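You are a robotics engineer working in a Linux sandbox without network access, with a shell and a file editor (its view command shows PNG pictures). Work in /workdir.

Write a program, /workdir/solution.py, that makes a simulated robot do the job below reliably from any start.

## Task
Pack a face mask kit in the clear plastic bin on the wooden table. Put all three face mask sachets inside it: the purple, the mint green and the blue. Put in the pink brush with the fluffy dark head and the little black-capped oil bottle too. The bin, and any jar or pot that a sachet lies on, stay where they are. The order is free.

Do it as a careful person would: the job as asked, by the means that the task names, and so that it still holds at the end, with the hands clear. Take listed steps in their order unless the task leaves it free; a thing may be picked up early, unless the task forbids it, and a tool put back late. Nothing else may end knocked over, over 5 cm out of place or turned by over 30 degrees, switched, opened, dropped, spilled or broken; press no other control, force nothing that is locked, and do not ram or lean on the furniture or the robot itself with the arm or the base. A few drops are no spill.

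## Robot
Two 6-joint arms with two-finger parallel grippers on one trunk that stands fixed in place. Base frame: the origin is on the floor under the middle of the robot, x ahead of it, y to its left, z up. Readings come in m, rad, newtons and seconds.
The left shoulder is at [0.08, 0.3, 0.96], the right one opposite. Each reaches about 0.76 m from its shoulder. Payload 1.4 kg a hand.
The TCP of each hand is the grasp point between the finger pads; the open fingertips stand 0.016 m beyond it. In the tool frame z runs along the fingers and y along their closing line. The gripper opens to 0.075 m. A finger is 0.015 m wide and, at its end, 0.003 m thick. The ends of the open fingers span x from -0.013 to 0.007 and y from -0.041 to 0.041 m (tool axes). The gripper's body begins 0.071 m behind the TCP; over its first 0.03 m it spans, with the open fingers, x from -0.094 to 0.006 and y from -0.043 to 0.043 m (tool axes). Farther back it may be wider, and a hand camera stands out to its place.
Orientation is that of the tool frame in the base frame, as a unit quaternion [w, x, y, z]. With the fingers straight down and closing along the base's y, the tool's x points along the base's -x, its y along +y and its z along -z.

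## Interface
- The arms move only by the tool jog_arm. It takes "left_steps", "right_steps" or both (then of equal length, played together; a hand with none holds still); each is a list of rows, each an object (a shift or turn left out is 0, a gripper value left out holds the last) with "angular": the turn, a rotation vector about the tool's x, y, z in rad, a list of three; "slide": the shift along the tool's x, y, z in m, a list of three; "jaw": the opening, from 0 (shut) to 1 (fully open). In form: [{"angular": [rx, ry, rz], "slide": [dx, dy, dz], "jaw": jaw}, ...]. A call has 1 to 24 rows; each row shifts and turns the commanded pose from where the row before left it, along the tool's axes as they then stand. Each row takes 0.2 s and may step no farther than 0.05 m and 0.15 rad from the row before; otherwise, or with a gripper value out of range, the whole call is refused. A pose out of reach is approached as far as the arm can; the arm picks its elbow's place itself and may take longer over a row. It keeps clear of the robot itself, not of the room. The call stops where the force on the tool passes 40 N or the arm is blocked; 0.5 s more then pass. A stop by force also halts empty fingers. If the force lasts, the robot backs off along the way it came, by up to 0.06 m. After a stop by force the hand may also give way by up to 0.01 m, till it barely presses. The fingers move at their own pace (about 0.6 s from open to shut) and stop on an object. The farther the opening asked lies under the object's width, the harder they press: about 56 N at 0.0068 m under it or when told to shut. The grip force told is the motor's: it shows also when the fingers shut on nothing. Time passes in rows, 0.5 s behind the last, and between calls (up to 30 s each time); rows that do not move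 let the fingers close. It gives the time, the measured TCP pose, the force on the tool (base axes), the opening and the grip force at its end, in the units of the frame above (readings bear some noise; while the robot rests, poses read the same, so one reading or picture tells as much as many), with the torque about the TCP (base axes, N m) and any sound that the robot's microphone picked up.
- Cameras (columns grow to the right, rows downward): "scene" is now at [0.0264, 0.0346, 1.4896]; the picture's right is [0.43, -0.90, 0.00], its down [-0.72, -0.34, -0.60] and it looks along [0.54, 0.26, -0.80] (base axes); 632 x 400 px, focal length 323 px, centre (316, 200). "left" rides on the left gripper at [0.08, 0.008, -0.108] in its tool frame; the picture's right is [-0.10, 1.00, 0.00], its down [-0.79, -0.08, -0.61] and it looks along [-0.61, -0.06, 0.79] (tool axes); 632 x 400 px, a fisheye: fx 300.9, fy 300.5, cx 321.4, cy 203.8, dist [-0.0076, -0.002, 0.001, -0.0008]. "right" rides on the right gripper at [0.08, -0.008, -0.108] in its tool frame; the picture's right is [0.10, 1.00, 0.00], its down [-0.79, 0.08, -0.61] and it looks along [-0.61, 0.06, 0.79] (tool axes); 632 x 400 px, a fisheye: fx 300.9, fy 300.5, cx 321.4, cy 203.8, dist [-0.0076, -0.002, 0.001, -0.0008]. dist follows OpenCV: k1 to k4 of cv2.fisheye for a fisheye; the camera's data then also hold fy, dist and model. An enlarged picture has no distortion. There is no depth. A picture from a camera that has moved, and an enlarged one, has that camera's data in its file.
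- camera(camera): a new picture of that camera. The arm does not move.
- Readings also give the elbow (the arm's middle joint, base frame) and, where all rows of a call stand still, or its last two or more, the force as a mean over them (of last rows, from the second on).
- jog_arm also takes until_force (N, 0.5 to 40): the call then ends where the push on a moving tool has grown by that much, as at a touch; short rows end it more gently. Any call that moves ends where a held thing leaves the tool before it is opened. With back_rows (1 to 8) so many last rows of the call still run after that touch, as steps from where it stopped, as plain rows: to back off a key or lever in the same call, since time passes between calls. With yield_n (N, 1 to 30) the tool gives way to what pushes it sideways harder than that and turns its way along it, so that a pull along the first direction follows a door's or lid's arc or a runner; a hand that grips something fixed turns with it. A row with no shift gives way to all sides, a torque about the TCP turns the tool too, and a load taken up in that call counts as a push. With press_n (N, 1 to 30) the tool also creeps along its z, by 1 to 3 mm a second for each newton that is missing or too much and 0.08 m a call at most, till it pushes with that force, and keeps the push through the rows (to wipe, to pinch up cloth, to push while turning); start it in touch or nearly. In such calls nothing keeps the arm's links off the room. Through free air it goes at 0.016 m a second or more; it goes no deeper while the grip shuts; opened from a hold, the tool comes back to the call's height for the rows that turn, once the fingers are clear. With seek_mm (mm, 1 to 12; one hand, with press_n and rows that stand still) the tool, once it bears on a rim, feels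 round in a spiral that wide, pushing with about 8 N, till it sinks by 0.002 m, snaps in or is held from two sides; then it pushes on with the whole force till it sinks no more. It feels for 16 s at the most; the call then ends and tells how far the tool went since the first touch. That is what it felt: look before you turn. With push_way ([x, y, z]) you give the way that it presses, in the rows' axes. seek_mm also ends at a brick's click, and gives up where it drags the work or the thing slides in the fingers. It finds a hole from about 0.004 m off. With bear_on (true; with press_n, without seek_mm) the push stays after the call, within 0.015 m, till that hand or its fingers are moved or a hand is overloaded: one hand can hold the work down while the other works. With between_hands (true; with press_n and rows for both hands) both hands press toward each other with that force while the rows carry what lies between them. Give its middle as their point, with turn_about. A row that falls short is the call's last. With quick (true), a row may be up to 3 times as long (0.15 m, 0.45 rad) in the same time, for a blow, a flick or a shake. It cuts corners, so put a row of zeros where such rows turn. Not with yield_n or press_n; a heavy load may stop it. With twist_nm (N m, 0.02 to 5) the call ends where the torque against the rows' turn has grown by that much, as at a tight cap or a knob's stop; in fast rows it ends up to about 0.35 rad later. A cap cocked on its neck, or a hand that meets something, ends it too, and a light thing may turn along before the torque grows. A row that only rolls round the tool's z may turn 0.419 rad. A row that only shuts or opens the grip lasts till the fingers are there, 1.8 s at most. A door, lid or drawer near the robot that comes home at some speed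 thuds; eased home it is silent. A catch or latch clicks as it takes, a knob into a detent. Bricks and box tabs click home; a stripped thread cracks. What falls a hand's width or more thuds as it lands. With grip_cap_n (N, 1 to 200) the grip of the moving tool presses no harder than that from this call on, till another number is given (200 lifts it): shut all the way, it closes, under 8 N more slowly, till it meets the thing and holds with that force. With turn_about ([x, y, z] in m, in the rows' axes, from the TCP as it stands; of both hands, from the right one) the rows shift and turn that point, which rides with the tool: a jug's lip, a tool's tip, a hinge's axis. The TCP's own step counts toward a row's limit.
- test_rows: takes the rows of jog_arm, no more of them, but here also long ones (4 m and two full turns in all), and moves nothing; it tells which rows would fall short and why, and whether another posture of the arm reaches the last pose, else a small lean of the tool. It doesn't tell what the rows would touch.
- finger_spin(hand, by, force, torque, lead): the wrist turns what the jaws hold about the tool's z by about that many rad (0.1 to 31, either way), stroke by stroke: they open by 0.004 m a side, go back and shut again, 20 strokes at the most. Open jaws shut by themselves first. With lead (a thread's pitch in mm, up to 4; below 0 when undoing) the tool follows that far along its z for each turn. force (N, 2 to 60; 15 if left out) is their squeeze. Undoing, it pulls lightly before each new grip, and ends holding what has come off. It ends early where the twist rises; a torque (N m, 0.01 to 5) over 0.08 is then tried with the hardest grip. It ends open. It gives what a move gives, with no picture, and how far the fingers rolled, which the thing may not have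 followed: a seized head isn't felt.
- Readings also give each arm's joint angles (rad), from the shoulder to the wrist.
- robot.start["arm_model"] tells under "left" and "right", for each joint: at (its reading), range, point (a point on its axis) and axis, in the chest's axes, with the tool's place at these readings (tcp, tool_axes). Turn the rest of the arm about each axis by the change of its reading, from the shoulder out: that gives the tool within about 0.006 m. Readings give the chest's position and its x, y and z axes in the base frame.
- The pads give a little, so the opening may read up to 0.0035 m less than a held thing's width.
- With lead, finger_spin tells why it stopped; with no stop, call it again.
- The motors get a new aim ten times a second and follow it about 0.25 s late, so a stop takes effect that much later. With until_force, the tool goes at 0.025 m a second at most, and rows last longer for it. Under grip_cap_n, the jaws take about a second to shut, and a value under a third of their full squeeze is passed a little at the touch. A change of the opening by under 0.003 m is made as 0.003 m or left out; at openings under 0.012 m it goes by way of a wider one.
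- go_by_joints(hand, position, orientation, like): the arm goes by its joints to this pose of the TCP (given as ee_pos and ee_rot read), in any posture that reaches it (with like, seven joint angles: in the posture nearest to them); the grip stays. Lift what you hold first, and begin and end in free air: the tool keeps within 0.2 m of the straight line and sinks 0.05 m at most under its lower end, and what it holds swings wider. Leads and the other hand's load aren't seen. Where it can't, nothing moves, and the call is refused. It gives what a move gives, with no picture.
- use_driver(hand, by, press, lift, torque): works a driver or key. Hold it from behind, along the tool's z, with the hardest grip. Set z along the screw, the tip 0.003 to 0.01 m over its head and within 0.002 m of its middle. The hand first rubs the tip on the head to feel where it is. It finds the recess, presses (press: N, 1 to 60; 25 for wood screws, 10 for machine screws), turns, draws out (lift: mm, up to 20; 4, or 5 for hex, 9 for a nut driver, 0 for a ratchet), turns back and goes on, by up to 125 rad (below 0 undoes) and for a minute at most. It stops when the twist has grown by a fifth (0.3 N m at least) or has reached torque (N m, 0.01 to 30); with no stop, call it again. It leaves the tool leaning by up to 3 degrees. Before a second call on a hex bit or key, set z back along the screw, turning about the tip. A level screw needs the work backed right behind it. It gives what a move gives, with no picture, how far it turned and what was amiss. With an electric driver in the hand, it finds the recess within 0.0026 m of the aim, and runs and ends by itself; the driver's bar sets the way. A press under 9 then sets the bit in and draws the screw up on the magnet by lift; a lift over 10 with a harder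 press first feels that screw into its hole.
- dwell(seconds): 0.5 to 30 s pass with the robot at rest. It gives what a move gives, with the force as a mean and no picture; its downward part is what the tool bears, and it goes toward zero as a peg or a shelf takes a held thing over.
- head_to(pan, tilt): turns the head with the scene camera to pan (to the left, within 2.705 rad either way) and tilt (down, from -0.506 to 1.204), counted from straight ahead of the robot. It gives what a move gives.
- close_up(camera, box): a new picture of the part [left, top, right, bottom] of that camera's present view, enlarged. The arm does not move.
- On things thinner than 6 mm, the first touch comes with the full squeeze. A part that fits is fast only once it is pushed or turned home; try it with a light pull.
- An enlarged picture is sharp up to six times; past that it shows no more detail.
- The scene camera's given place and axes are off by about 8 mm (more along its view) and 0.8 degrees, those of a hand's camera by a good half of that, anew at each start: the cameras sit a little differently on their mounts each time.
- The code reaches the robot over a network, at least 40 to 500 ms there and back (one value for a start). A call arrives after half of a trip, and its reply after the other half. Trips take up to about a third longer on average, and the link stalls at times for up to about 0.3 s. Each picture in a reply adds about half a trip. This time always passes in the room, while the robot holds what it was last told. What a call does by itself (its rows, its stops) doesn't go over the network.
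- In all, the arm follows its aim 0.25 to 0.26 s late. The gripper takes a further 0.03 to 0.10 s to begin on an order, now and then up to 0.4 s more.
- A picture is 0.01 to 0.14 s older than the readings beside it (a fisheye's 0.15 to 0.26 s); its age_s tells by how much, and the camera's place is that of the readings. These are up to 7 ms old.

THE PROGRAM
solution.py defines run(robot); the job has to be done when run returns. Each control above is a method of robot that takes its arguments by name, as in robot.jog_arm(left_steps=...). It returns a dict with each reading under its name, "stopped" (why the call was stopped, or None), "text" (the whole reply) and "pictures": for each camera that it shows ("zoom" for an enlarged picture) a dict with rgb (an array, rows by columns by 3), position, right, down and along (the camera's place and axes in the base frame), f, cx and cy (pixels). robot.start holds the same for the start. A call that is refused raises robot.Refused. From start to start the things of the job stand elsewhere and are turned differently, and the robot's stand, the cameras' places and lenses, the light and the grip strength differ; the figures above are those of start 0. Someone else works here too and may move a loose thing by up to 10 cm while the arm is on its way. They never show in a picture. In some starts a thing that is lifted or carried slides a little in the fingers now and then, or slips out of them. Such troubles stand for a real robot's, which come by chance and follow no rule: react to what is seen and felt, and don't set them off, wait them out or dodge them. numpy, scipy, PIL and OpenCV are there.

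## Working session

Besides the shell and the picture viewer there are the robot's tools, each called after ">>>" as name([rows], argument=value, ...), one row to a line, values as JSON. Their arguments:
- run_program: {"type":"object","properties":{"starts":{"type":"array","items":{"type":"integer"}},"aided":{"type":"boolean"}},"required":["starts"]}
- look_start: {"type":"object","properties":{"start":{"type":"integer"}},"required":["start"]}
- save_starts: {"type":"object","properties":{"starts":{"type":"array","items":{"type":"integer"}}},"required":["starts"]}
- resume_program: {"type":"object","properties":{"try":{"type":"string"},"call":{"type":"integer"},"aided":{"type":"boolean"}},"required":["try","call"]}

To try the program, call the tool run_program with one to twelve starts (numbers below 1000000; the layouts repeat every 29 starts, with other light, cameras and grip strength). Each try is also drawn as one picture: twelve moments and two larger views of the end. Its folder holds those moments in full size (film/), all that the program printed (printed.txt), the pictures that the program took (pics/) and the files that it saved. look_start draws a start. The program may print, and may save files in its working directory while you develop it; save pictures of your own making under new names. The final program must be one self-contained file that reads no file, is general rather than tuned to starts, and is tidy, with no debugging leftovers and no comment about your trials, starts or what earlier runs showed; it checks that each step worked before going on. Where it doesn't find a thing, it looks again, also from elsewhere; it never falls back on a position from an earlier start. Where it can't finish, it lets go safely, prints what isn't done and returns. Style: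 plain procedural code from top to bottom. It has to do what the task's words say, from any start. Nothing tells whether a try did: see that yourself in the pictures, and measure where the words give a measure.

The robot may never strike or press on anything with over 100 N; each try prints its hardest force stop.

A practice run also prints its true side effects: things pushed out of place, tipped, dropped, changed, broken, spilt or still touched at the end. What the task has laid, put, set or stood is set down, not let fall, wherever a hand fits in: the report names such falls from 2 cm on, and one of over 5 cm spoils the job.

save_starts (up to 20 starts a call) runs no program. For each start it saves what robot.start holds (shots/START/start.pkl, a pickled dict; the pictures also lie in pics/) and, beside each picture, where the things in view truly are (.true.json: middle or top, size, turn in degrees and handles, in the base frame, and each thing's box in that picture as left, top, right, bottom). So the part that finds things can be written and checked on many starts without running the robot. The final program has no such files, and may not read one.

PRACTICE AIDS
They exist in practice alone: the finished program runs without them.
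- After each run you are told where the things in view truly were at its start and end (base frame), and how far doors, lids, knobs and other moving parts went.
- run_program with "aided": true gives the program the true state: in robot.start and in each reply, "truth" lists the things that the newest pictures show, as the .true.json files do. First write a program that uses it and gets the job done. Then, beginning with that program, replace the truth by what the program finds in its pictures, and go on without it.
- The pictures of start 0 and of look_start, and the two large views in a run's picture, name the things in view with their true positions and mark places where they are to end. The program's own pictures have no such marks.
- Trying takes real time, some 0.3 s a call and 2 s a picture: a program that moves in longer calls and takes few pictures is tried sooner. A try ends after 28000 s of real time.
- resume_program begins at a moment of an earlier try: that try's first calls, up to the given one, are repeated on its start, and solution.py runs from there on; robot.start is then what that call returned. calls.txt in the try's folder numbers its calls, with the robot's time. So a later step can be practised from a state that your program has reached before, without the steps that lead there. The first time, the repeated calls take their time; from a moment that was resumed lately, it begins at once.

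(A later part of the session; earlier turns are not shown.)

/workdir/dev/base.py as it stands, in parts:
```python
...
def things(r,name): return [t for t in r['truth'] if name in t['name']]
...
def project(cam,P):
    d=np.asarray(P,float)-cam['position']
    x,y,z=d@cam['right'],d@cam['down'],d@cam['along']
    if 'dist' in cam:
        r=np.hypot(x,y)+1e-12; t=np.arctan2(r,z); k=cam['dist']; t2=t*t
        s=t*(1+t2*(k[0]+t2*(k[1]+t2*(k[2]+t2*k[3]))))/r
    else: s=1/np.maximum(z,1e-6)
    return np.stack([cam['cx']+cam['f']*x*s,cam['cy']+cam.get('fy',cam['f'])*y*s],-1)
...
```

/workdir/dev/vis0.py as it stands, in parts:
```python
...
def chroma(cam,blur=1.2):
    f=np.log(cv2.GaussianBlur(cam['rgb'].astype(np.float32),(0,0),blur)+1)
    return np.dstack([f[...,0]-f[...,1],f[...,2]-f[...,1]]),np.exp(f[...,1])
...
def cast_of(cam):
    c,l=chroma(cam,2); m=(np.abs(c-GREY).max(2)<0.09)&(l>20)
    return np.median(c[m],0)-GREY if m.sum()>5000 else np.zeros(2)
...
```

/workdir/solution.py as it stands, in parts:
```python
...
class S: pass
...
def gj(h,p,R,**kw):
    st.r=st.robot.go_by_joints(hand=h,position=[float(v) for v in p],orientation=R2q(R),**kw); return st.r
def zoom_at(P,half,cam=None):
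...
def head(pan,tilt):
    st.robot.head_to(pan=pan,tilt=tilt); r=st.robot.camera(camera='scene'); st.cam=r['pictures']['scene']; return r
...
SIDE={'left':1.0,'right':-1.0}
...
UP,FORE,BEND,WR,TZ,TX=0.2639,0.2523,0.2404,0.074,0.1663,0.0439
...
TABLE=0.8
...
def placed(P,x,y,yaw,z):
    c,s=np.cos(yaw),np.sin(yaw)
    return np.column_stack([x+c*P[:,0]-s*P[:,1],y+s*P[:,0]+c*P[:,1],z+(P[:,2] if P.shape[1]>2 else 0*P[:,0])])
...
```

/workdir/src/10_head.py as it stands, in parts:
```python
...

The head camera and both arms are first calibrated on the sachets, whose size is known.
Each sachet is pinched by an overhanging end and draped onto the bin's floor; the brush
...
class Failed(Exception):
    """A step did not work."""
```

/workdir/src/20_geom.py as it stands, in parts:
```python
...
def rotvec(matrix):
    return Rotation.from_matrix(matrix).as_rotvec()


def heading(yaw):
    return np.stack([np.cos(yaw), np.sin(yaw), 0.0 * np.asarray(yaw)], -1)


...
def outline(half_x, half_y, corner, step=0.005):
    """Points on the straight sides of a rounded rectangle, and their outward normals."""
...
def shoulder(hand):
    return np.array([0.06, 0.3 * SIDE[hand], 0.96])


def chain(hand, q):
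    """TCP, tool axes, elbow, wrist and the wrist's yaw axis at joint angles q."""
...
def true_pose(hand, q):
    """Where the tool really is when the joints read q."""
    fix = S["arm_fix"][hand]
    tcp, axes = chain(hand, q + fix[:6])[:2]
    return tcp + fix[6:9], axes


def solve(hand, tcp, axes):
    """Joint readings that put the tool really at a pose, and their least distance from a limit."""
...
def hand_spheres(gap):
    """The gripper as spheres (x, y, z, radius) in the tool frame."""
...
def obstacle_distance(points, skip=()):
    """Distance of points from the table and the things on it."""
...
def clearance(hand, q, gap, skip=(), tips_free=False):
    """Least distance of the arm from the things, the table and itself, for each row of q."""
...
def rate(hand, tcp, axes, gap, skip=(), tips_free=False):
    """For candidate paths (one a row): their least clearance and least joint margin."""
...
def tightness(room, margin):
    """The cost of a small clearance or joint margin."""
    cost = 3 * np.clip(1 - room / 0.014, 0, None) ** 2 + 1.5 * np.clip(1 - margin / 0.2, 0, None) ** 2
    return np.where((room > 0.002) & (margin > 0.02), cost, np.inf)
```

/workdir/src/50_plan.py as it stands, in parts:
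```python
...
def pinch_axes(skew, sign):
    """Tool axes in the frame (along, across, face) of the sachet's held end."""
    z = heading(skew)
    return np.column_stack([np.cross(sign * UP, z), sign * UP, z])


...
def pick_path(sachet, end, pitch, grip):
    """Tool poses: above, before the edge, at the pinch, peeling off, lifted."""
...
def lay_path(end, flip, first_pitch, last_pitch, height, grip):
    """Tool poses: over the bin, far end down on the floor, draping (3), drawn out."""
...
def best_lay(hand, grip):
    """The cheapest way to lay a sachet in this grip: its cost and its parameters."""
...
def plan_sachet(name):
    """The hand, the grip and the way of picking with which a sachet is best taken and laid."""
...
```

```bash
cd /workdir; cat > t9.py <<'E'
exec(open('dev/base.py').read());exec(open('dev/vis0.py').read())
out=[]
for run in ('006_start1','006_start2','006_start6'):
    log=pickle.load(open(f'runs/{run}/log.pkl','rb'))
    c=log[7][1]['pictures']['zoom']; im=c['rgb'][60:340,216:416]; out.append(np.clip(im[...,::-1]*(130/np.median(im[...,1])),0,255).astype(np.uint8))
    cast=cast_of(log[1][1]['pictures']['scene'])
    for i,nm in((7,'bottle'),(6,'brush')):
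        c=log[i][1]['pictures']['zoom']; ch,l=chroma(c,1.5); X=np.dstack([ch-cast,0.5*np.log(l/np.median(l))])[(slice(100,300),slice(266,366)) if i==7 else (slice(80,320),slice(200,430))].reshape(-1,3).astype(np.float32)
        _,lab,C=cv2.kmeans(X,9,None,(3,30,0.001),3,cv2.KMEANS_PP_CENTERS)
        print(run,nm,[(round(float(a),2),round(float(b),2),round(float(np.exp(2*v)),2),int((lab==k).sum())) for k,(a,b,v) in enumerate(C)])
    H=[r['pictures'][h] for h,r in log if h=='right']; b=things(log[1][1],'bottle')[0]['centre']; n=0
    for c in H:
        u,v=project(c,np.array(b)).astype(int)
        if 60<u<570 and 45<v<200 and n<2:
            im=cv2.resize(c['rgb'][v-42:v+42,u-30:u+30],(200,280)); out.append(np.clip(im[...,::-1]*(130/np.median(im[...,1])),0,255).astype(np.uint8)); n+=1
cv2.imwrite('m.png',np.hstack(out))
E
python3 t9.py
```

```text
006_start1 bottle [(0.36, 0.66, 0.37, 398), (0.07, -0.17, 0.57, 3741), (0.07, -0.31, 1.01, 6233), (-0.06, 0.07, 0.35, 1956), (0.0, -0.01, 1.2, 1957), (0.03, -0.15, 0.26, 1140), (0.06, -0.29, 0.81, 3453), (0.05, 0.1, 0.77, 790), (0.2, 0.28, 0.49, 332)]
006_start1 brush [(0.05, -0.27, 1.01, 30433), (0.19, -0.01, 0.24, 1374), (-0.17, 0.25, 1.0, 2502), (0.35, 0.2, 0.87, 2647), (0.13, -0.4, 0.32, 572), (0.06, -0.3, 0.84, 14634), (0.09, -0.28, 0.54, 2002), (0.18, -0.63, 0.65, 434), (0.1, -0.04, 0.98, 602)]
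006_start2 bottle [(0.09, 0.06, 0.73, 635), (0.09, -0.35, 1.06, 7148), (-0.02, 0.02, 0.38, 1456), (0.4, 0.57, 0.31, 572), (0.07, -0.17, 0.78, 2942), (0.03, -0.05, 1.1, 2295), (0.06, -0.19, 0.28, 1278), (0.1, -0.37, 0.82, 2365), (0.06, -0.16, 0.61, 1309)]
006_start2 brush [(0.05, -0.26, 1.02, 34007), (0.18, -0.05, 0.38, 2188), (0.32, 0.16, 0.98, 2296), (-0.15, 0.21, 1.04, 1272), (0.1, -0.33, 0.44, 826), (0.06, -0.26, 0.87, 10678), (0.19, -0.04, 0.26, 1147), (0.09, -0.19, 0.58, 1643), (0.11, -0.41, 1.01, 1143)]
006_start6 bottle [(0.08, 0.11, 0.76, 664), (0.07, -0.34, 0.97, 9942), (0.34, 0.59, 0.36, 645), (0.02, -0.16, 0.27, 695), (0.01, -0.02, 1.14, 2124), (-0.01, 0.04, 0.39, 589), (0.07, -0.15, 0.67, 1093), (0.04, -0.3, 0.75, 2473), (0.08, -0.2, 0.54, 1775)]
006_start6 brush [(0.05, -0.26, 1.02, 18576), (0.12, -0.15, 0.52, 1857), (0.17, -0.04, 0.31, 2551), (0.06, -0.25, 0.69, 4763), (0.34, 0.19, 0.99, 2528), (-0.17, 0.24, 1.03, 2296), (-0.05, 0.0, 0.85, 964), (0.05, -0.27, 0.9, 21056), (0.14, -0.51, 0.67, 609)]
```

View /workdir/m.png

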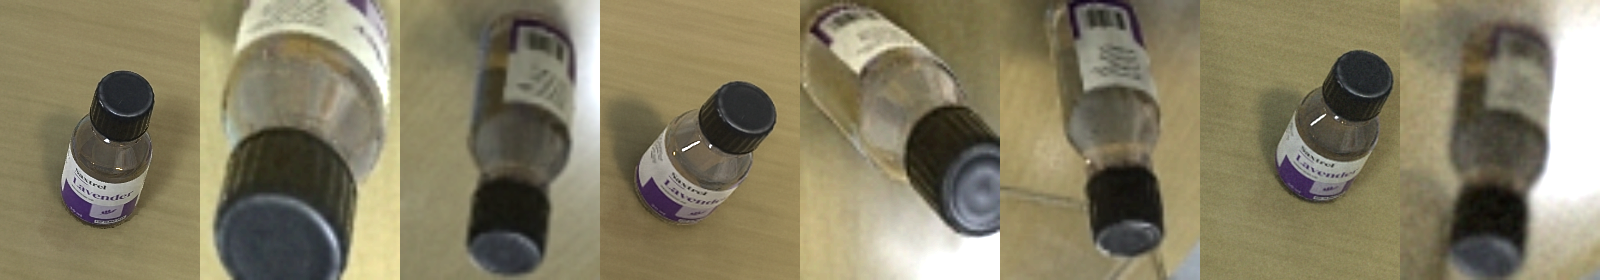

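```bash
cd /workdir; cat > src/30_move.py <<'E'
# ---------------------------------------------------------------- moving

def joints(hand):
    return np.delete(S["reading"][hand + "_joint angles"], 2)


def tool(hand):
    return true_pose(hand, joints(hand))


def gap_of(hand):
    return S["reading"][hand + "_finger_gap"]


def jog(hand, rows, **options):
    """Play rows on one arm; raises Failed where the robot stops them."""
    for i in range(0, len(rows), 24):
        try:
            S["reading"] = S["robot"].jog_arm(**{hand + "_steps": rows[i:i + 24]}, **options)
        except S["robot"].Refused as refusal:
            raise Failed(f"a move was refused: {refusal}")
        if S["reading"]["stopped"]:
            raise Failed(S["reading"]["stopped"])


def set_gap(hand, gap):
    jog(hand, [{"jaw": float(np.clip(gap / FULL_GAP, 0, 1))}])


def follow(hand, q, speed, **options):
    """Move along a dense list of joint readings, easing in and out."""
    tcp, axes = chain(hand, q)[:2]
    shift = np.linalg.norm(np.diff(tcp, axis=0), axis=1)
    turn = np.linalg.norm(rotvec(axes[:-1].transpose(0, 2, 1) @ axes[1:]), axis=1)
    length = np.r_[0, np.cumsum(np.maximum(shift / (0.2 * speed), turn / 0.125) + 1e-9)]
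    pace = np.ones(int(np.ceil(length[-1])))
    if len(pace) > 3:
        pace = np.r_[0.3, 0.7, pace[2:], 0.7, 0.3]
    marks = np.r_[0, np.cumsum(pace)] * length[-1] / pace.sum()
    tcp, axes = chain(hand, np.column_stack([np.interp(marks, length, joint) for joint in q.T]))[:2]
    jog(hand, [{"slide": (a.T @ (p1 - p0)).tolist(), "angular": rotvec(a.T @ b).tolist()}
               for p0, p1, a, b in zip(tcp, tcp[1:], axes, axes[1:])], **options)


def straight(hand, tcps, axes, speed=0.1, **options):
    """Move the tool on straight lines through true poses."""
    poses = [tool(hand)] + list(zip(np.reshape(tcps, (-1, 3)), np.reshape(axes, (-1, 3, 3))))
    t = np.linspace(0, 1, 21)[1:, None]
    path = [joints(hand)[None]]
    for (p0, a), (p1, b) in zip(poses, poses[1:]):
        path.append(solve(hand, p0 + t * (p1 - p0), a @ rot(t * rotvec(a.T @ b)))[0])
    path = np.clip(np.vstack(path), LIMITS[:, 0] - 0.02, LIMITS[:, 1] + 0.02)
    if np.abs(np.diff(path, axis=0)).max() > 0.4:
        raise Failed("no straight way there")
    follow(hand, path, speed, **options)


def settle(hand, tcp, axes, within=0.002):
    """Take out what the soft joints have left between the tool and its aim."""
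    for _ in range(3):
        at, turned = tool(hand)
        if np.linalg.norm(at - tcp) < within and np.linalg.norm(rotvec(turned.T @ axes)) < 0.02:
            break
        straight(hand, tcp, axes)


def load_points(tcp, axes, load):
    """Points of a carried thing in the room; a sachet's free part droops."""
    if load["name"] not in TINTS:
        return tcp[:, None] + np.einsum("nij,kj->nki", axes, load["points"])
    skew, sign, offset = load["grip"]
    held = axes @ pinch_axes(skew, sign).T
    along, across, face = held[..., 0], held[..., 1], held[..., 2]
    droop = 0.47 * np.arctan2(-face[:, 2], -along[:, 2])
    angle = droop[:, None, None] * (1 - (1 - (np.arange(8) + 0.5) / 8) ** 3)[:, None]
    line = np.cumsum(np.cos(angle) * along[:, None] + np.sin(angle) * face[:, None], 1) * FREE_LENGTH / 8
    return np.concatenate([tcp[:, None] + line + (v - offset) * across[:, None]
                           for v in np.linspace(-SACHET_HALF[1], SACHET_HALF[1], 5)], 1)


def swing(hand, goal, load=None, room=0.03):
    """Go to joint readings on an arc that is high enough to clear everything."""
    start = joints(hand)
    t = np.linspace(0, 1, 41)[:, None]
    gap = gap_of(hand)
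    best = (-np.inf, None)
    for rise in np.arange(0, 0.9, 0.06):
        bump = rise * np.minimum(1, 2 * np.sin(np.pi * t)) * np.array([0, 1, 0, 0, 0, 0])
        path = start + (goal - start) * t - bump
        free = clearance(hand, path, gap)
        if load:
            free = np.minimum(free, obstacle_distance(load_points(*true_pose(hand, path), load)).min(1))
        wanted = np.minimum(np.minimum(free[0] + 0.15 * t[:, 0], free[-1] + 0.15 * (1 - t[:, 0])), room)
        best = max(best, ((free - wanted).min() - 0.002 * rise, path), key=lambda option: option[0])
        if best[0] > -0.004:
            break
    follow(hand, best[1], 0.13 if load else 0.22)


def park(hand):
    """Fold the arm to its side, out of the head camera's way."""
    if np.abs(joints(hand) - PARK[hand]).max() > 0.1:
        swing(hand, PARK[hand])


E
cat > src/40_see.py <<'E'
# ---------------------------------------------------------------- cameras

# Colours as (log red/green, log blue/green).
TINTS = {"blue": np.array([-0.165, 0.23]), "mint": np.array([-0.18, 0.0]), "purple": np.array([0.125, 0.215])}
GREY = np.array([-0.06, 0.01])
WOOD = np.array([0.07, -0.33])
PINK = np.array([0.34, 0.18])
SACHET_EDGE, SACHET_NORMAL = outline(*SACHET_HALF, 0.012)


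def project(cam, points):
    d = points - cam["position"]
    x, y, z = d @ cam["right"], d @ cam["down"], d @ cam["along"]
    if "dist" in cam:
        r = np.hypot(x, y) + 1e-9
        angle = np.arctan2(r, z)
        scale = angle * np.polyval(np.r_[cam["dist"][::-1], 1], angle ** 2) / r
    else:
        scale = 1 / np.maximum(z, 1e-3)
    return np.stack([cam["cx"] + cam["f"] * x * scale, cam["cy"] + cam.get("fy", cam["f"]) * y * scale], -1)


def rays(cam, pixels):
    x = (pixels[..., 0] - cam["cx"]) / cam["f"]
    y = (pixels[..., 1] - cam["cy"]) / cam.get("fy", cam["f"])
    z = np.ones_like(x)
    if "dist" in cam:
        angle = r = np.hypot(x, y) + 1e-9
        for _ in range(4):
            angle = r / np.polyval(np.r_[cam["dist"][::-1], 1], angle ** 2)
        x, y, z = x * np.sin(angle) / r, y * np.sin(angle) / r, np.cos(angle)
    d = np.stack([x, y, z], -1) @ np.array([cam["right"], cam["down"], cam["along"]])
    return d / np.linalg.norm(d, axis=-1, keepdims=True)


def on_plane(cam, pixels, z):
    d = rays(cam, np.asarray(pixels, float))
    return cam["position"] + d * ((z - cam["position"][2]) / np.minimum(d[..., 2], -1e-3))[..., None]


def read_at(image, pixels):
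    flat = pixels.reshape(-1 if pixels.ndim > 2 else 1, pixels.shape[-2], 2).astype(np.float32)
    return cv2.remap(image, flat[..., 0], flat[..., 1], cv2.INTER_LINEAR).reshape(pixels.shape[:-1] + image.shape[2:])


def shifted(cam, shift, turn, about):
    return dict(cam, position=about + shift + turn @ (cam["position"] - about),
                **{axis: turn @ cam[axis] for axis in ("right", "down", "along")})


def remounted(cam, fix):
    """The camera moved by a shift and a turn that are given in its own axes."""
    axes = np.column_stack([cam["right"], cam["down"], cam["along"]])
    return shifted(cam, axes @ fix[:3], rot(axes @ fix[3:]), cam["position"])


def arm_corrected(hand, cam, q, fix):
    """A hand camera where it really is: fix holds joint offsets, a shift and the mount's error."""
    (p0, p1), (a, b) = chain(hand, np.array([q, q + fix[:6]]))[:2]
    return shifted(remounted(cam, fix[9:]), p1 - p0 + fix[6:9], b @ a.T, p0)


def developed(picture, camera):
    """A picture with its brightness and its colours, freed of the camera's cast."""
    cam = dict(picture)
    logs = np.log(cv2.GaussianBlur(cam["rgb"].astype(np.float32), (0, 0), 1.2) + 1)
    tint = logs[..., [0, 2]] - logs[..., 1:2]
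    cam["light"] = np.exp(logs).mean(2)
    if camera not in S["cast"]:
        grey = (np.abs(tint - GREY).max(2) < 0.09) & (cam["light"] > 30)
        if grey.sum() > 8000:
            S["cast"][camera] = np.median(tint[grey], 0) - GREY
    cam["tint"] = (tint - S["cast"].get(camera, 0)).astype(np.float32)
    cam["free"] = np.ones(cam["light"].shape, np.uint8)
    return cam


def aim_head(point):
    d = np.asarray(point) - [0.0, 0.0, 1.49]
    tilt = np.clip(np.arctan2(-d[2], np.hypot(d[0], d[1])), 0.3, 1.15)
    S["robot"].head_to(pan=float(np.arctan2(d[1], d[0])), tilt=float(tilt))
    S["view"] = developed(S["robot"].camera(camera="scene")["pictures"]["scene"], "scene")


def zoom(point, half, raw=False):
    """An enlarged head picture that reaches half (m) above and below a point."""
    for turned in (False, True):
        view = S["view"]
        height, width = view["light"].shape
        u, v = project(view, np.asarray(point))
        b = max(half * view["f"] / max((point - view["position"]) @ view["along"], 0.2), height / 12)
        a = b * width / height
        if turned or (0.8 * b < u < width - 0.8 * b and 0.8 * b < v < height - 0.8 * b):
            break
        aim_head(point)
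    a, b = min(a, width / 2), min(b, height / 2)
    u, v = np.clip(u, a, width - a), np.clip(v, b, height - b)
    box = [int(u - a), int(v - b), int(u + a), int(v + b)]
    cam = developed(S["robot"].close_up(camera="scene", box=box)["pictures"]["zoom"], "scene")
    return cam if raw else remounted(cam, S["head_fix"])


def hand_picture(hand, raw=False):
    """A picture of the hand's camera at rest, with the gripper and the lens's rim masked."""
    S["reading"] = S["robot"].dwell(seconds=0.5)
    cam = developed(S["robot"].camera(camera=hand)["pictures"][hand], hand)
    tcp, axes = chain(hand, joints(hand))[:2]
    spheres = hand_spheres(gap_of(hand))
    for side in (1, -1):
        finger = spheres[(spheres[:, 3] == 0) & (side * spheres[:, 1] > 0), :3]
        inner = finger * [1, 0, 1] + [0, side * gap_of(hand) / 2, 0]
        pixels = project(cam, tcp + np.vstack([finger, inner]) @ axes.T)
        cv2.fillConvexPoly(cam["free"], cv2.convexHull(pixels.astype(np.int32)), 0)
    body = np.array(list(itertools.product((0.007, -0.1), (-0.05, 0.0, 0.05), (-0.068, -0.1))))
    cv2.fillConvexPoly(cam["free"], cv2.convexHull(project(cam, tcp + body @ axes.T).astype(np.int32)), 0)
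    v, u = np.indices(cam["free"].shape)
    cam["free"][rays(cam, np.dstack([u, v])) @ cam["along"] < 0.5] = 0
    cam["free"] = cv2.erode(cam["free"], np.ones((25, 25), np.uint8))
    return cam if raw else arm_corrected(hand, cam, joints(hand), S["arm_fix"][hand])


def blobs(mask, least=20):
    """The pixel lists of a mask's connected parts, the largest first."""
    count, labels, stats, _ = cv2.connectedComponentsWithStats(mask.astype(np.uint8))
    order = sorted(range(1, count), key=lambda i: -stats[i, cv2.CC_STAT_AREA])
    return [np.argwhere(labels == i)[:, ::-1] for i in order[:40] if stats[i, cv2.CC_STAT_AREA] >= least]


def opened(mask, size=3):
    return cv2.morphologyEx(mask.astype(np.uint8), cv2.MORPH_OPEN, np.ones((size, size), np.uint8))


def in_reach(point):
    return 0.2 < point[0] < 0.95 and min(np.linalg.norm((point - shoulder(hand))[:2]) for hand in SIDE) < 0.85


# ---------------------------------------------------------------- seeing sachets

def colour_map(cam, name):
    """From 0 to 1: how much more a pixel looks like this sachet than like anything else."""
    others = [tint for key, tint in TINTS.items() if key != name] + [GREY, WOOD, (GREY + WOOD) / 2, PINK]
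    own = np.linalg.norm(cam["tint"] - TINTS[name], axis=2)
    other = np.min([np.linalg.norm(cam["tint"] - tint, axis=2) for tint in others], 0)
    value = np.clip(0.5 + (other - own) / 0.08, 0, 1) * np.clip((0.25 - own) / 0.05, 0, 1)
    return (value * (cam["light"] > 20)).astype(np.float32)


def sachet_edges(cam, inside, sachet, reach):
    """Look for the sachet's edge across its expected outline: indices, pixels found, normals."""
    expected = project(cam, placed(SACHET_EDGE, *sachet))
    along = project(cam, placed(SACHET_EDGE + 0.002 * SACHET_NORMAL[:, ::-1] * [1, -1], *sachet)) - expected
    along /= np.linalg.norm(along, axis=1, keepdims=True) + 1e-9
    normal = along[:, ::-1] * [1, -1]
    outward = project(cam, placed(SACHET_EDGE + 0.002 * SACHET_NORMAL, *sachet)) - expected
    normal *= np.sign((normal * outward).sum(1))[:, None]
    steps = np.arange(-reach - 4, reach + 4.1, 0.5)
    across = expected[:, None] + steps[:, None] * normal[:, None]
    colour, within = [np.mean([read_at(image, across + k * along[:, None]) for k in range(-2, 3)], 0)
                      for image in (cam["rgb"].astype(np.float32), inside)]
    slope = np.linalg.norm(cv2.filter2D(colour, -1, np.float32([[-1, -2, -3, -3, -2, 0, 2, 3, 3, 2, 1]])), axis=2)
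    leaving = within[:, 1:-15] - within[:, 15:-1]
    rows = np.arange(len(expected))
    j = (slope[:, 8:-8] * np.clip(leaving, 0, 1)).argmax(1)
    good = leaving[rows, j] > 0.35
    j += 8
    for _ in range(3):
        j += np.argmax([slope[rows, j - 1], slope[rows, j], slope[rows, j + 1]], 0) - 1
    a, b, c = slope[rows, j - 1], slope[rows, j], slope[rows, j + 1]
    offset = steps[j] + 0.5 * np.clip(0.5 * (a - c) / np.minimum(a - 2 * b + c, -1e-6), -1, 1)
    found = expected + offset[:, None] * normal
    good &= read_at(cv2.erode(cam["free"], np.ones((9, 9), np.uint8), borderValue=0), found) > 0
    return np.flatnonzero(good), found[good], normal[good]


def edge_misfit(cam, sachet, edges):
    index, found, normal = edges
    return ((project(cam, placed(SACHET_EDGE[index], *sachet)) - found) * normal).sum(1)


def fit_sachet(cam, name, guess, height_play):
    """Fit the sachet's outline: (x, y, yaw, z), the share of the outline that fits, the edges."""
    inside = colour_map(cam, name)
    pose, play = np.array(guess, float), np.array([0.05, 0.05, 0.5, height_play])
    for reach in (20, 8, 3, 2):
        edges = sachet_edges(cam, inside, pose, reach)
        fit = least_squares(lambda p: np.r_[edge_misfit(cam, p, edges), (p - guess) / play], pose,
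                            loss="soft_l1" if reach > 8 else "cauchy", f_scale=max(reach / 4, 0.7),
                            x_scale=[0.01, 0.01, 0.1, min(height_play, 0.01)])
        pose = fit.x
    return pose, (np.abs(fit.fun[:-4]) < 1.5).sum() / len(SACHET_EDGE), edges


def sachet_guesses(cam, name, z):
    """Rough poses of the patches in this sachet's colour, the likeliest first."""
    guesses = []
    mask = cv2.morphologyEx(opened(colour_map(cam, name) * cam["free"] > 0.5), cv2.MORPH_CLOSE, np.ones((5, 5)))
    for pixels in blobs(mask, 60):
        points = on_plane(cam, pixels, z)
        (x, y), (a, b), angle = cv2.minAreaRect(points[:, :2].astype(np.float32))
        misfit = abs(np.log((max(a, b) + 1e-6) / 0.158)) + abs(np.log((min(a, b) + 1e-6) / 0.115))
        if misfit < 1.2 and in_reach(np.array([x, y, z])):
            guesses.append((misfit, np.array([x, y, np.radians(angle + 90 * (b > a)), z])))
    return [pose for _, pose in sorted(guesses, key=lambda guess: guess[0])]


def find_sachet(name, cam, raw=False):
    """Find a sachet in a wide picture and measure it in an enlarged one: pose, picture, edges."""
    z = np.mean(SACHET_HEIGHTS)
    for rough in sachet_guesses(cam, name, z)[:3]:
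        close = zoom(rough[[0, 1, 3]], 0.11, raw)
        for guess in sachet_guesses(close, name, z)[:1]:
            pose, share, edges = fit_sachet(close, name, guess, 0.1)
            if share > 0.6 and TABLE - 0.04 < pose[3] < TABLE + 0.15:
                return pose, close, edges
    return None


# ---------------------------------------------------------------- calibration

def calibrate_head(sightings):
    """Fit the head camera's mount and the sachets' poses to the sachets' known size and heights."""
    start = np.array([pose for pose, _, _ in sightings.values()])
    spread = np.array([0.005, 0.005, 0.008, 0.01, 0.01, 0.01])

    def fit(poses, height_play):
        def misfit(x):
            now = x[6:].reshape(-1, 4)
            parts = [edge_misfit(remounted(cam, x[:6]), pose, edges)
                     for pose, (_, cam, edges) in zip(now, sightings.values())]
            return np.concatenate(parts + [0.3 * x[:6] / spread, (now[:, 3] - poses[:, 3]) / height_play])
        return least_squares(misfit, np.r_[np.zeros(6), poses.ravel()], loss="soft_l1", f_scale=0.5, x_scale=0.01).x

    poses = fit(start, 1.0)[6:].reshape(-1, 4)
    levels = np.array(SACHET_HEIGHTS + (TABLE + SACHET_THICK / 2,))
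    common = min(np.arange(-0.03, 0.03, 0.001),
                 key=lambda dz: np.abs(poses[:, 3:] + dz - levels).min(1).sum() + 0.3 * abs(dz))
    poses[:, 3] = levels[np.abs(poses[:, 3:] + common - levels).argmin(1)]
    x = fit(poses, 1e-5)
    S["head_fix"] = x[:6]
    for name, pose in zip(sightings, x[6:].reshape(-1, 4)):
        S["things"][name] = pose
        if pose[3] > TABLE + 0.02:
            S["things"][name + " support"] = pose[[0, 1, 3]] - 0.003 * UP


def match_sachets(hand, raw):
    """Match the known sachets' outlines in a hand picture whose camera may be degrees off."""
    cam = arm_corrected(hand, raw, joints(hand), S["arm_fix"][hand])
    tcp = tool(hand)[0]
    sachets = {name: S["things"][name] for name in TINTS if name in S["things"]}
    maps = {name: colour_map(cam, name) * cam["free"] for name in sachets}

    def moved(x):
        return shifted(cam, x[:3], rot(x[3:]), tcp)

    def overlap(x):
        trial = moved(x)
        return sum(read_at(maps[name], project(trial, placed(SACHET_EDGE + d * SACHET_NORMAL, *pose))).sum() * sign
                   for name, pose in sachets.items() for d, sign in ((-0.006, 1), (-0.02, 1), (0.006, -1)))

    turns = np.arange(-0.15, 0.151, 0.015)
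    x = max((np.r_[0, 0, 0, a * cam["right"] + b * cam["down"]] for a in turns for b in turns), key=overlap)
    for reach in (12, 6, 3, 2):
        seen = [(pose, sachet_edges(moved(x), maps[name], pose, reach)) for name, pose in sachets.items()]
        seen = [(pose, edges) for pose, edges in seen if len(edges[0]) > 25]
        if not seen:
            break
        x = least_squares(lambda x: np.concatenate([edge_misfit(moved(x), *pair) for pair in seen]
                                                   + [x[:3] / 0.03, x[3:] / 0.15]),
                          x, loss="cauchy", f_scale=max(reach / 4, 0.7), x_scale=[0.01] * 3 + [0.05] * 3).x
    return seen


def fit_arm(hand):
    """Fit joint offsets, shift and camera mount to all of this arm's views; gives the median misfit."""
    spread = np.array([0.02, 0.03, 0.03, 0.08, 0.04, 0.05] + [0.02] * 3 + [0.003, 0.003, 0.005] + [0.006] * 3)

    def misfit(x):
        parts = [x]
        for raw, q, seen in S["views"][hand]:
            cam = arm_corrected(hand, raw, q, x * spread)
            parts += [edge_misfit(cam, *pair)[::3] for pair in seen]
        return np.concatenate(parts)

    x = least_squares(misfit, S["arm_fix"][hand] / spread, loss="soft_l1", f_scale=2.0, max_nfev=15).x
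    fit = least_squares(misfit, x, loss="cauchy", f_scale=1.5, max_nfev=15)
    S["arm_fix"][hand] = fit.x * spread
    return np.median(np.abs(fit.fun[len(spread):]))


def viewing_postures(hand, count, rng):
    """Joint readings, as unlike each other as can be, from which the hand camera sees a sachet."""
    targets = np.array([S["things"][name][[0, 1, 3]] for name in TINTS if name in S["things"]])
    n = 4000
    axes = rot(rng.uniform(-1.3, 1.3, (n, 1)) * UP) @ rot(rng.uniform(1.85, np.pi, (n, 1)) * [0, 1, 0]) \
        @ rot(rng.uniform(-np.pi, np.pi, (n, 1)) * UP)
    look = np.einsum("nij,nj->ni", axes, np.column_stack([np.full(n, -0.28), rng.uniform(-0.4, 0.4, n), np.ones(n)]))
    look /= np.linalg.norm(look, axis=1, keepdims=True)
    tcp = targets[rng.integers(len(targets), size=n)] - look * rng.uniform(0.23, 0.3, (n, 1)) - axes @ [0.08, 0, -0.108]
    q, margin = solve(hand, tcp, axes)
    spheres = hand_spheres(FULL_GAP)
    lowest = (tcp[:, 2:] + axes[:, 2] @ spheres[:, :3].T - spheres[:, 3]).min(1)
    q = q[(margin > 0.12) & (look[:, 2] < -0.55) & (lowest > SACHET_HEIGHTS[1] + 0.04) & (tcp[:, 2] < 1.08)]
    chosen = []
    for _ in range(min(count, len(q))):
        apart = np.min([np.linalg.norm((q - other) * [1.5, 1.5, 1, 1, 1, 0.5], axis=1)
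                        for other in chosen or [q.mean(0)]], 0)
        chosen.append(q[apart.argmax()])
    return chosen


def calibrate_arm(hand):
    """Look at the sachets from many postures until the arm's errors are known."""
    rng = np.random.default_rng(0)
    for count in (8, 5, 5):
        postures = viewing_postures(hand, count, rng)
        while postures:
            nearest = np.argmin([np.abs(q - joints(hand)).max() for q in postures])
            swing(hand, postures.pop(nearest), room=0.04)
            raw = hand_picture(hand, raw=True)
            seen = match_sachets(hand, raw)
            if seen:
                S["views"][hand].append((raw, joints(hand), seen))
        if len(S["views"][hand]) >= 6 and fit_arm(hand) < 1.2:
            S["calibrated"].add(hand)
            return
    raise Failed(f"the {hand} arm could not be calibrated")


# ---------------------------------------------------------------- seeing the bin

def ridge_maps(cam):
    """Second derivatives of the picture, scaled so that the bin's thin dark lines stand out."""
    red = cam["rgb"][..., 0].astype(np.float32)
    sigma = max(0.9, 0.0016 * cam["f"] / 0.8)
    smooth = cv2.GaussianBlur(red, (0, 0), sigma) / (cv2.GaussianBlur(red, (0, 0), 8 * sigma) + 5)
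    return np.dstack([cv2.Sobel(smooth, -1, *order, ksize=3) * sigma ** 2 / 4 for order in ((2, 0), (1, 1), (0, 2))])


def ridge_along(cam, maps, points, direction):
    """From -1 to 1: how much of a dark line runs through the points in a direction."""
    pixels = project(cam, points)
    t = project(cam, points + 0.002 * direction) - pixels
    t /= np.linalg.norm(t, axis=-1, keepdims=True) + 1e-9
    h = read_at(maps, pixels)
    curve = h[..., 0] * t[..., 1] ** 2 - 2 * h[..., 1] * t[..., 0] * t[..., 1] + h[..., 2] * t[..., 0] ** 2
    return np.tanh(curve / 0.03).astype(np.float32)


def bin_sides(cam, maps, pose):
    """The line strength on each of the rim's and the foot's four sides."""
    strengths = []
    for shape, z in ((BIN_RIM, BIN_TOP - 0.001), (BIN_FOOT, TABLE + 0.0015)):
        points, normals = outline(*shape, 0.004)
        along = placed(normals[:, ::-1] * [1, -1], 0, 0, pose[2], 0)
        value = ridge_along(cam, maps, placed(points, *pose, z), along)
        strengths += [value[(normals == side).all(1)].mean() for side in np.unique(normals, axis=0)]
    return np.array(strengths)


def search_bin(cam, middle, radius, yaws):
    """The best fit of the bin's rim and foot round a place: pose and the strength of its rim."""
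    maps, step = ridge_maps(cam), 0.002
    cells = np.arange(-radius - 0.11, radius + 0.11, step)
    grid = np.dstack(np.meshgrid(cells, cells))
    found = []
    for yaw in yaws:
        score = 0
        for (half_x, half_y, corner), z, weight in ((BIN_RIM, BIN_TOP - 0.001, 1), (BIN_FOOT, TABLE + 0.0015, 0.5)):
            points = placed(grid, middle[0], middle[1], yaw, z)
            for axis, (half, length) in enumerate(((half_y, half_x), (half_x, half_y))):
                line = ridge_along(cam, maps, points, heading(yaw + axis * np.pi / 2))
                size = 2 * int((length - corner) / step) + 1
                line = cv2.blur(cv2.dilate(line, np.ones((1, 2) if axis else (2, 1))), (1, size) if axis else (size, 1))
                a, b = [np.roll(line, sign * round(half / step), axis) for sign in (1, -1)]
                score = score + weight * (a + b + 2 * np.minimum(a, b))
        score[np.hypot(grid[..., 0], grid[..., 1]) > radius] = -9
        best = np.unravel_index(score.argmax(), score.shape)
        found.append((score[best], np.r_[placed(grid[best], middle[0], middle[1], yaw, 0)[:2], yaw]))
    results = []
    for _, pose in sorted(found, key=lambda pair: -pair[0])[:3]:
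        fit = minimize(lambda p: -bin_sides(cam, maps, p) @ ([1] * 4 + [0.5] * 4), pose, method="Nelder-Mead",
                       options={"initial_simplex": pose + np.vstack([np.zeros(3), np.diag([0.002, 0.002, 0.02])]),
                                "xatol": 2e-4, "fatol": 1e-3})
        results.append((fit.fun, fit.x))
    pose = min(results, key=lambda pair: pair[0])[1]
    return pose, np.sort(bin_sides(cam, maps, pose)[:4])


def find_bin(cam):
    """Find the bin in a wide picture and measure it in an enlarged one."""
    middle = on_plane(cam, np.array(cam["light"].shape[::-1]) / 2, BIN_TOP)
    rough = search_bin(cam, middle, 0.36, np.radians(np.arange(0, 180, 3)))[0]
    return measure_bin(rough)


def measure_bin(rough):
    close = zoom(np.r_[rough[:2], TABLE + 0.04], 0.15)
    pose, sides = search_bin(close, rough, 0.03, rough[2] + np.radians(np.arange(-12, 13, 2)))
    return pose if sides[1] > 0.35 else None


# ---------------------------------------------------------------- seeing the brush and the bottle

def relative_light(cam):
    """Brightness against that of the surroundings."""
    small = cv2.resize(np.clip(cam["light"], 0, 255).astype(np.uint8), None, fx=0.25, fy=0.25, interpolation=cv2.INTER_AREA)
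    around = cv2.medianBlur(cv2.dilate(small, np.ones((5, 5), np.uint8)), 31)
    return cam["light"] / (cv2.resize(around, cam["light"].shape[::-1]).astype(np.float32) + 1)


def see_brush(cam, rest=TABLE):
    """The brush's middle and its axis towards the head, from its pink handle and dark head."""
    z = rest + 0.0085
    light = relative_light(cam)
    pink = (np.linalg.norm(cam["tint"] - PINK, axis=2) < 0.15) & (cam["tint"][..., 0] > 0.23) & (light > 0.4)
    found = []
    for pixels in blobs(cv2.morphologyEx(opened(pink, 2) * cam["free"], cv2.MORPH_CLOSE, np.ones((5, 5))), 40):
        points = on_plane(cam, pixels, z)
        middle = points.mean(0)
        axis = np.linalg.svd(points - middle, full_matrices=False)[2][0]
        length = np.ptp((points - middle) @ axis)
        width = np.ptp(np.percentile((points - middle) @ np.cross(UP, axis), [3, 97]))
        if not (0.05 < length < 0.115 and 0.005 < width < 0.028 and in_reach(middle)):
            continue
        for ahead in (axis, -axis):
            joint = middle + ahead * np.percentile((points - middle) @ ahead, 99)
            tuft = project(cam, joint + np.linspace(0.04, 0.07, 8)[:, None] * ahead + 0.007 * UP)
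            ferrule = project(cam, joint + np.linspace(0.006, 0.026, 8)[:, None] * ahead + 0.003 * UP)
            dark = ((read_at(light, tuft) < 0.55) & (read_at(cam["tint"], tuft)[:, 0] > 0.05)).mean()
            gold = (read_at(cam["tint"], ferrule)[:, 1] < -0.2).mean()
            if dark > 0.4:
                found.append((dark + 0.5 * gold - 10 * abs(length - 0.092), joint - 0.009 * ahead + 0.0015 * UP, ahead))
    if not found:
        return None
    _, middle, ahead = max(found, key=lambda option: option[0])
    return middle, ahead + 0.065 * UP


def see_caps(cam, z):
    """Middles of the black blobs that have the size of the bottle's cap at this height."""
    light = relative_light(cam)
    black = (light < 0.47) & (cam["tint"][..., 0] < 0.13) & (np.abs(cam["tint"][..., 1] + 0.05) < 0.27)
    caps = []
    for pixels in blobs(cv2.morphologyEx(opened(black) * cam["free"], cv2.MORPH_CLOSE, np.ones((5, 5))), 40):
        hull = cv2.convexHull(pixels.astype(np.int32))
        moments = cv2.moments(hull)
        middle = on_plane(cam, np.array([moments["m10"], moments["m01"]]) / max(moments["m00"], 1), z)
        ray = middle - cam["position"]
        distance = np.linalg.norm(ray)
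        steep = abs(ray[2]) / distance
        side = np.cross(ray, UP) + 1e-6
        axes = [0.01 * v / np.linalg.norm(v) for v in (side, np.cross(side, ray))]
        scale = abs(np.linalg.det(project(cam, middle + np.array(axes)) - project(cam, middle))) / 1e-4
        expected = scale * (np.pi * 0.012 ** 2 * steep + 0.024 * 0.018 * np.sqrt(1 - steep ** 2))
        misfit = abs(np.log(max(moments["m00"], 1) / expected)) + 2 * max(0, 0.85 - len(pixels) / max(moments["m00"], 1))
        if misfit < 0.55 and in_reach(middle):
            caps.append((misfit, middle))
    return [middle for _, middle in sorted(caps, key=lambda cap: cap[0])]


def see_bottle(cam, rest=TABLE):
    """The middle and axis of the standing bottle: a black cap with a label or glass below it."""
    for cap in see_caps(cam, rest + 0.074):
        body = cap - np.linspace(0.03, 0.065, 12)[:, None, None] * UP + np.linspace(-0.01, 0.01, 5)[:, None] * cam["right"]
        if (read_at(cam["tint"], project(cam, body))[..., 1] > -0.15).mean() > 0.3:
            return cap - (0.074 - BOTTLE_HEIGHT / 2) * UP, UP
    return None


E
cat > dev/wrap.py <<'E'


# ---- development only: log calls and truth
import pickle as _pickle, time as _time, traceback as _tb
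_LOG=[]
_out=open('log.txt','w')
def note(*a):
    _out.write(' '.join((np.array2string(v,precision=4,suppress_small=True,max_line_width=400) if isinstance(v,np.ndarray) else f'{v:.4g}' if isinstance(v,float) else str(v)) for v in a)+'\n'); _out.flush()
class _Spy:
    def __init__(s,r): s._r=r; s.start=r.start; s.Refused=r.Refused; s.n=0; s.last={}
    def __getattr__(s,k):
        f=getattr(s._r,k)
        def g(**kw):
            r=f(**kw); s.n+=1
            st=[fr.name for fr in _tb.extract_stack()[:-1]]; st=st[st.index('run')+1:] if 'run' in st else st
            _LOG.append((s.n,k,'>'.join(st[-5:]),{a:b for a,b in r.items() if a not in('pictures','text')}))
            ex=[l for l in r['text'].split('\n') if not l.startswith(('left_','right_','clock','chest','head','left joints','right joints','taken')) and 'times; it has' not in l]
            if ex or r['stopped']: note(f'#{s.n}',k,'>'.join(st[-4:]),r.get('clock'),r['stopped'],ex)
            return r
        return g
def _trace(name,show=lambda a,r:r):
    f=globals().get(name)
    if f is None: return
    def g(*a,**k):
        r=f(*a,**k); note(f'#{S["robot"].n}',name,[v for v in a if isinstance(v,str)],np.array2string(np.array(r),precision=4,suppress_small=True) if isinstance(r,(float,np.ndarray)) else _fmt(show(a,r))); return r
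    globals()[name]=g
def _fmt(v):
    if isinstance(v,(tuple,list)): return '('+', '.join(map(_fmt,v))+')'
    if isinstance(v,dict): return '{'+', '.join(f'{k}:{_fmt(x)}' for k,x in v.items() if k not in('points',))+'}'
    if isinstance(v,np.ndarray): return np.array2string(v,precision=4,suppress_small=True,max_line_width=400) if v.size<20 else '[..]'
    return f'{v:.4g}' if isinstance(v,float) else str(v)
_trace('fit_arm',lambda a,r:(r,))
_trace('fit_sachet',lambda a,r:r[:2])
for _n in ('search_bin','see_brush','see_bottle','plan_sachet','plan_solid','best_set_down','sachet_in_bin','measure_held','see_loose_sachet','brush_in_bin','bottle_in_bin'): _trace(_n)
_run=run
def run(robot):
    spy=_Spy(robot); t=_time.process_time()
    try: _run(spy)
    except Exception: note(_tb.format_exc()); raise
    finally:
        note('cpu',_time.process_time()-t,'fix',_fmt(S.get('arm_fix')),_fmt(S.get('head_fix')))
        _pickle.dump((robot.start.get('truth'),_LOG,{k:v for k,v in S.items() if k in('arm_fix','head_fix','things','cast','packed')}),open('log.pkl','wb'))
E
cat > src/70_job.py <<'E'
# ---------------------------------------------------------------- the job

def holds(hand, least):
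    return gap_of(hand) > least and S["reading"][hand + "_grip_force"] > 5


def pack_sachet(name):
    cost, hand, grip, pick = plan_sachet(name)
    if hand is None:
        raise Failed("no way to take it was found")
    for other in SIDE:
        if other != hand:
            park(other)
    set_gap(hand, PINCH_GAP)
    tcp, axes = pick_path(S["things"][name], *pick, grip)
    swing(hand, solve(hand, tcp[0], axes[0])[0])
    pose, share, _ = fit_sachet(hand_picture(hand), name, S["things"][name], 1e-4)
    straight(hand, tcp[1], axes[1])
    settle(hand, tcp[1], axes[1])
    straight(hand, tcp[2], axes[2], 0.05)
    settle(hand, tcp[2], axes[2])
    set_gap(hand, 0)
    S["robot"].camera(camera=hand)
    del S["things"][name]
    straight(hand, tcp[3:], axes[3:], 0.07)
    note('lifted', gap_of(hand), S["reading"][hand + "_grip_force"], tool(hand)[0])
    S["robot"].camera(camera=hand)
    load = {"name": name, "grip": grip}
    way = best_lay(hand, grip)[1]
    note('way', _fmt(way))
    tcp, axes = lay_path(*way, grip)
    swing(hand, solve(hand, tcp[0], axes[0])[0], load)
    settle(hand, tcp[0], axes[0])
    S["robot"].camera(camera=hand)
    straight(hand, tcp[1], axes[1], 0.07)
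    S["robot"].camera(camera=hand)
    straight(hand, tcp[2:5], axes[2:5], 0.06)
    settle(hand, tcp[4], axes[4], 0.003)
    S["robot"].camera(camera=hand)
    set_gap(hand, RELEASE_GAP)
    straight(hand, tcp[5], axes[5], 0.05)
    S["packed"].append(name)
    straight(hand, tcp[0] - 0.04 * UP, axes[0])
    park(hand)
    measure_bin(S["things"]["bin"])


def top_grip(yaw, lean, sign):
    z = heading(yaw) * np.sin(lean) - UP * np.cos(lean)
    y = sign * heading(yaw + np.pi / 2)
    return np.column_stack([np.cross(y, z), y, z])


def pack_solid(name):
    middle, axis = S["things"][name]
    x, y, yaw = S["things"]["bin"]
    rest = 0.018
    best = (np.inf,)
    for hand in SIDE:
        if name == "brush":
            a = np.arctan2(axis[1], axis[0])
            ways = [(a, lean, sign, yaw + end, np.array([x, y, 0]) + 0.026 * side * heading(yaw + np.pi / 2))
                    for lean in np.radians([-30, -15, 0, 15, 30]) for sign in (1, -1) for end in (0, np.pi) for side in (1, -1)]
            grasp = np.r_[middle[:2], TABLE + 0.017]
            gap = 0.045
        else:
            ways = [(a, lean, sign, yaw + b, np.array([x, y, 0]) - 0.026 * S["side"] * heading(yaw + np.pi / 2))
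                    for a in np.radians(np.arange(-90, 91, 30)) for lean in np.radians([0, 15, 30]) for sign in (1, -1) for b in (0, np.pi)]
            grasp = np.r_[middle[:2], TABLE + 0.04]
            gap = 0.06
        paths = []
        for a, lean, sign, b, spot in ways:
            down = spot + (grasp[2] + rest + 0.002) * UP
            high = TABLE + 0.125 + grasp[2] - TABLE
            paths.append((np.array([np.r_[grasp[:2], high], grasp, np.r_[down[:2], high], down]),
                          np.array([top_grip(a, lean, sign)] * 2 + [top_grip(b, lean, sign)] * 2)))
        tcp, axes = map(np.array, zip(*paths))
        cost = tightness(*rate(hand, tcp[:, :2], axes[:, :2], gap, (name,), True)) \
            + tightness(*rate(hand, tcp[:, 2:], axes[:, 2:], gap - 0.015, (name,), True)) + [abs(w[1]) for w in ways]
        i = cost.argmin()
        if cost[i] < best[0]:
            best = (cost[i], hand, tcp[i], axes[i], ways[i])
    note(name, _fmt(best))
    _, hand, tcp, axes, way = best
    S["side"] = np.sign((way[4][:2] - [x, y]) @ heading(yaw + np.pi / 2)[:2])
    set_gap(hand, gap)
    swing(hand, solve(hand, tcp[0], axes[0])[0])
    settle(hand, tcp[0], axes[0])
    (see_brush if name == "brush" else see_bottle)(hand_picture(hand))
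    straight(hand, tcp[1] + 0.02 * UP, axes[1], 0.08)
    settle(hand, tcp[1] + 0.02 * UP, axes[1])
    S["robot"].camera(camera=hand)
    straight(hand, tcp[1], axes[1], 0.05)
    settle(hand, tcp[1], axes[1])
    set_gap(hand, 0)
    note('gripped', gap_of(hand))
    del S["things"][name]
    straight(hand, tcp[0], axes[0], 0.08)
    S["robot"].camera(camera=hand)
    points = np.array([[0, 0, 0.04]]) if name == "bottle" else (np.outer([-0.09, 0, 0.09], axis) - 0.02 * UP) @ axes[0]
    swing(hand, solve(hand, tcp[2], axes[2])[0], {"name": name, "points": points})
    settle(hand, tcp[2], axes[2])
    S["robot"].camera(camera=hand)
    straight(hand, tcp[3] + 0.015 * UP, axes[3], 0.07)
    settle(hand, tcp[3] + 0.015 * UP, axes[3])
    straight(hand, tcp[3], axes[3], 0.04)
    note('down', gap_of(hand), tool(hand)[0], S["reading"][hand + "_contact_force"])
    set_gap(hand, gap - 0.015)
    straight(hand, tcp[2], axes[2], 0.07)
    park(hand)
    measure_bin(S["things"]["bin"])

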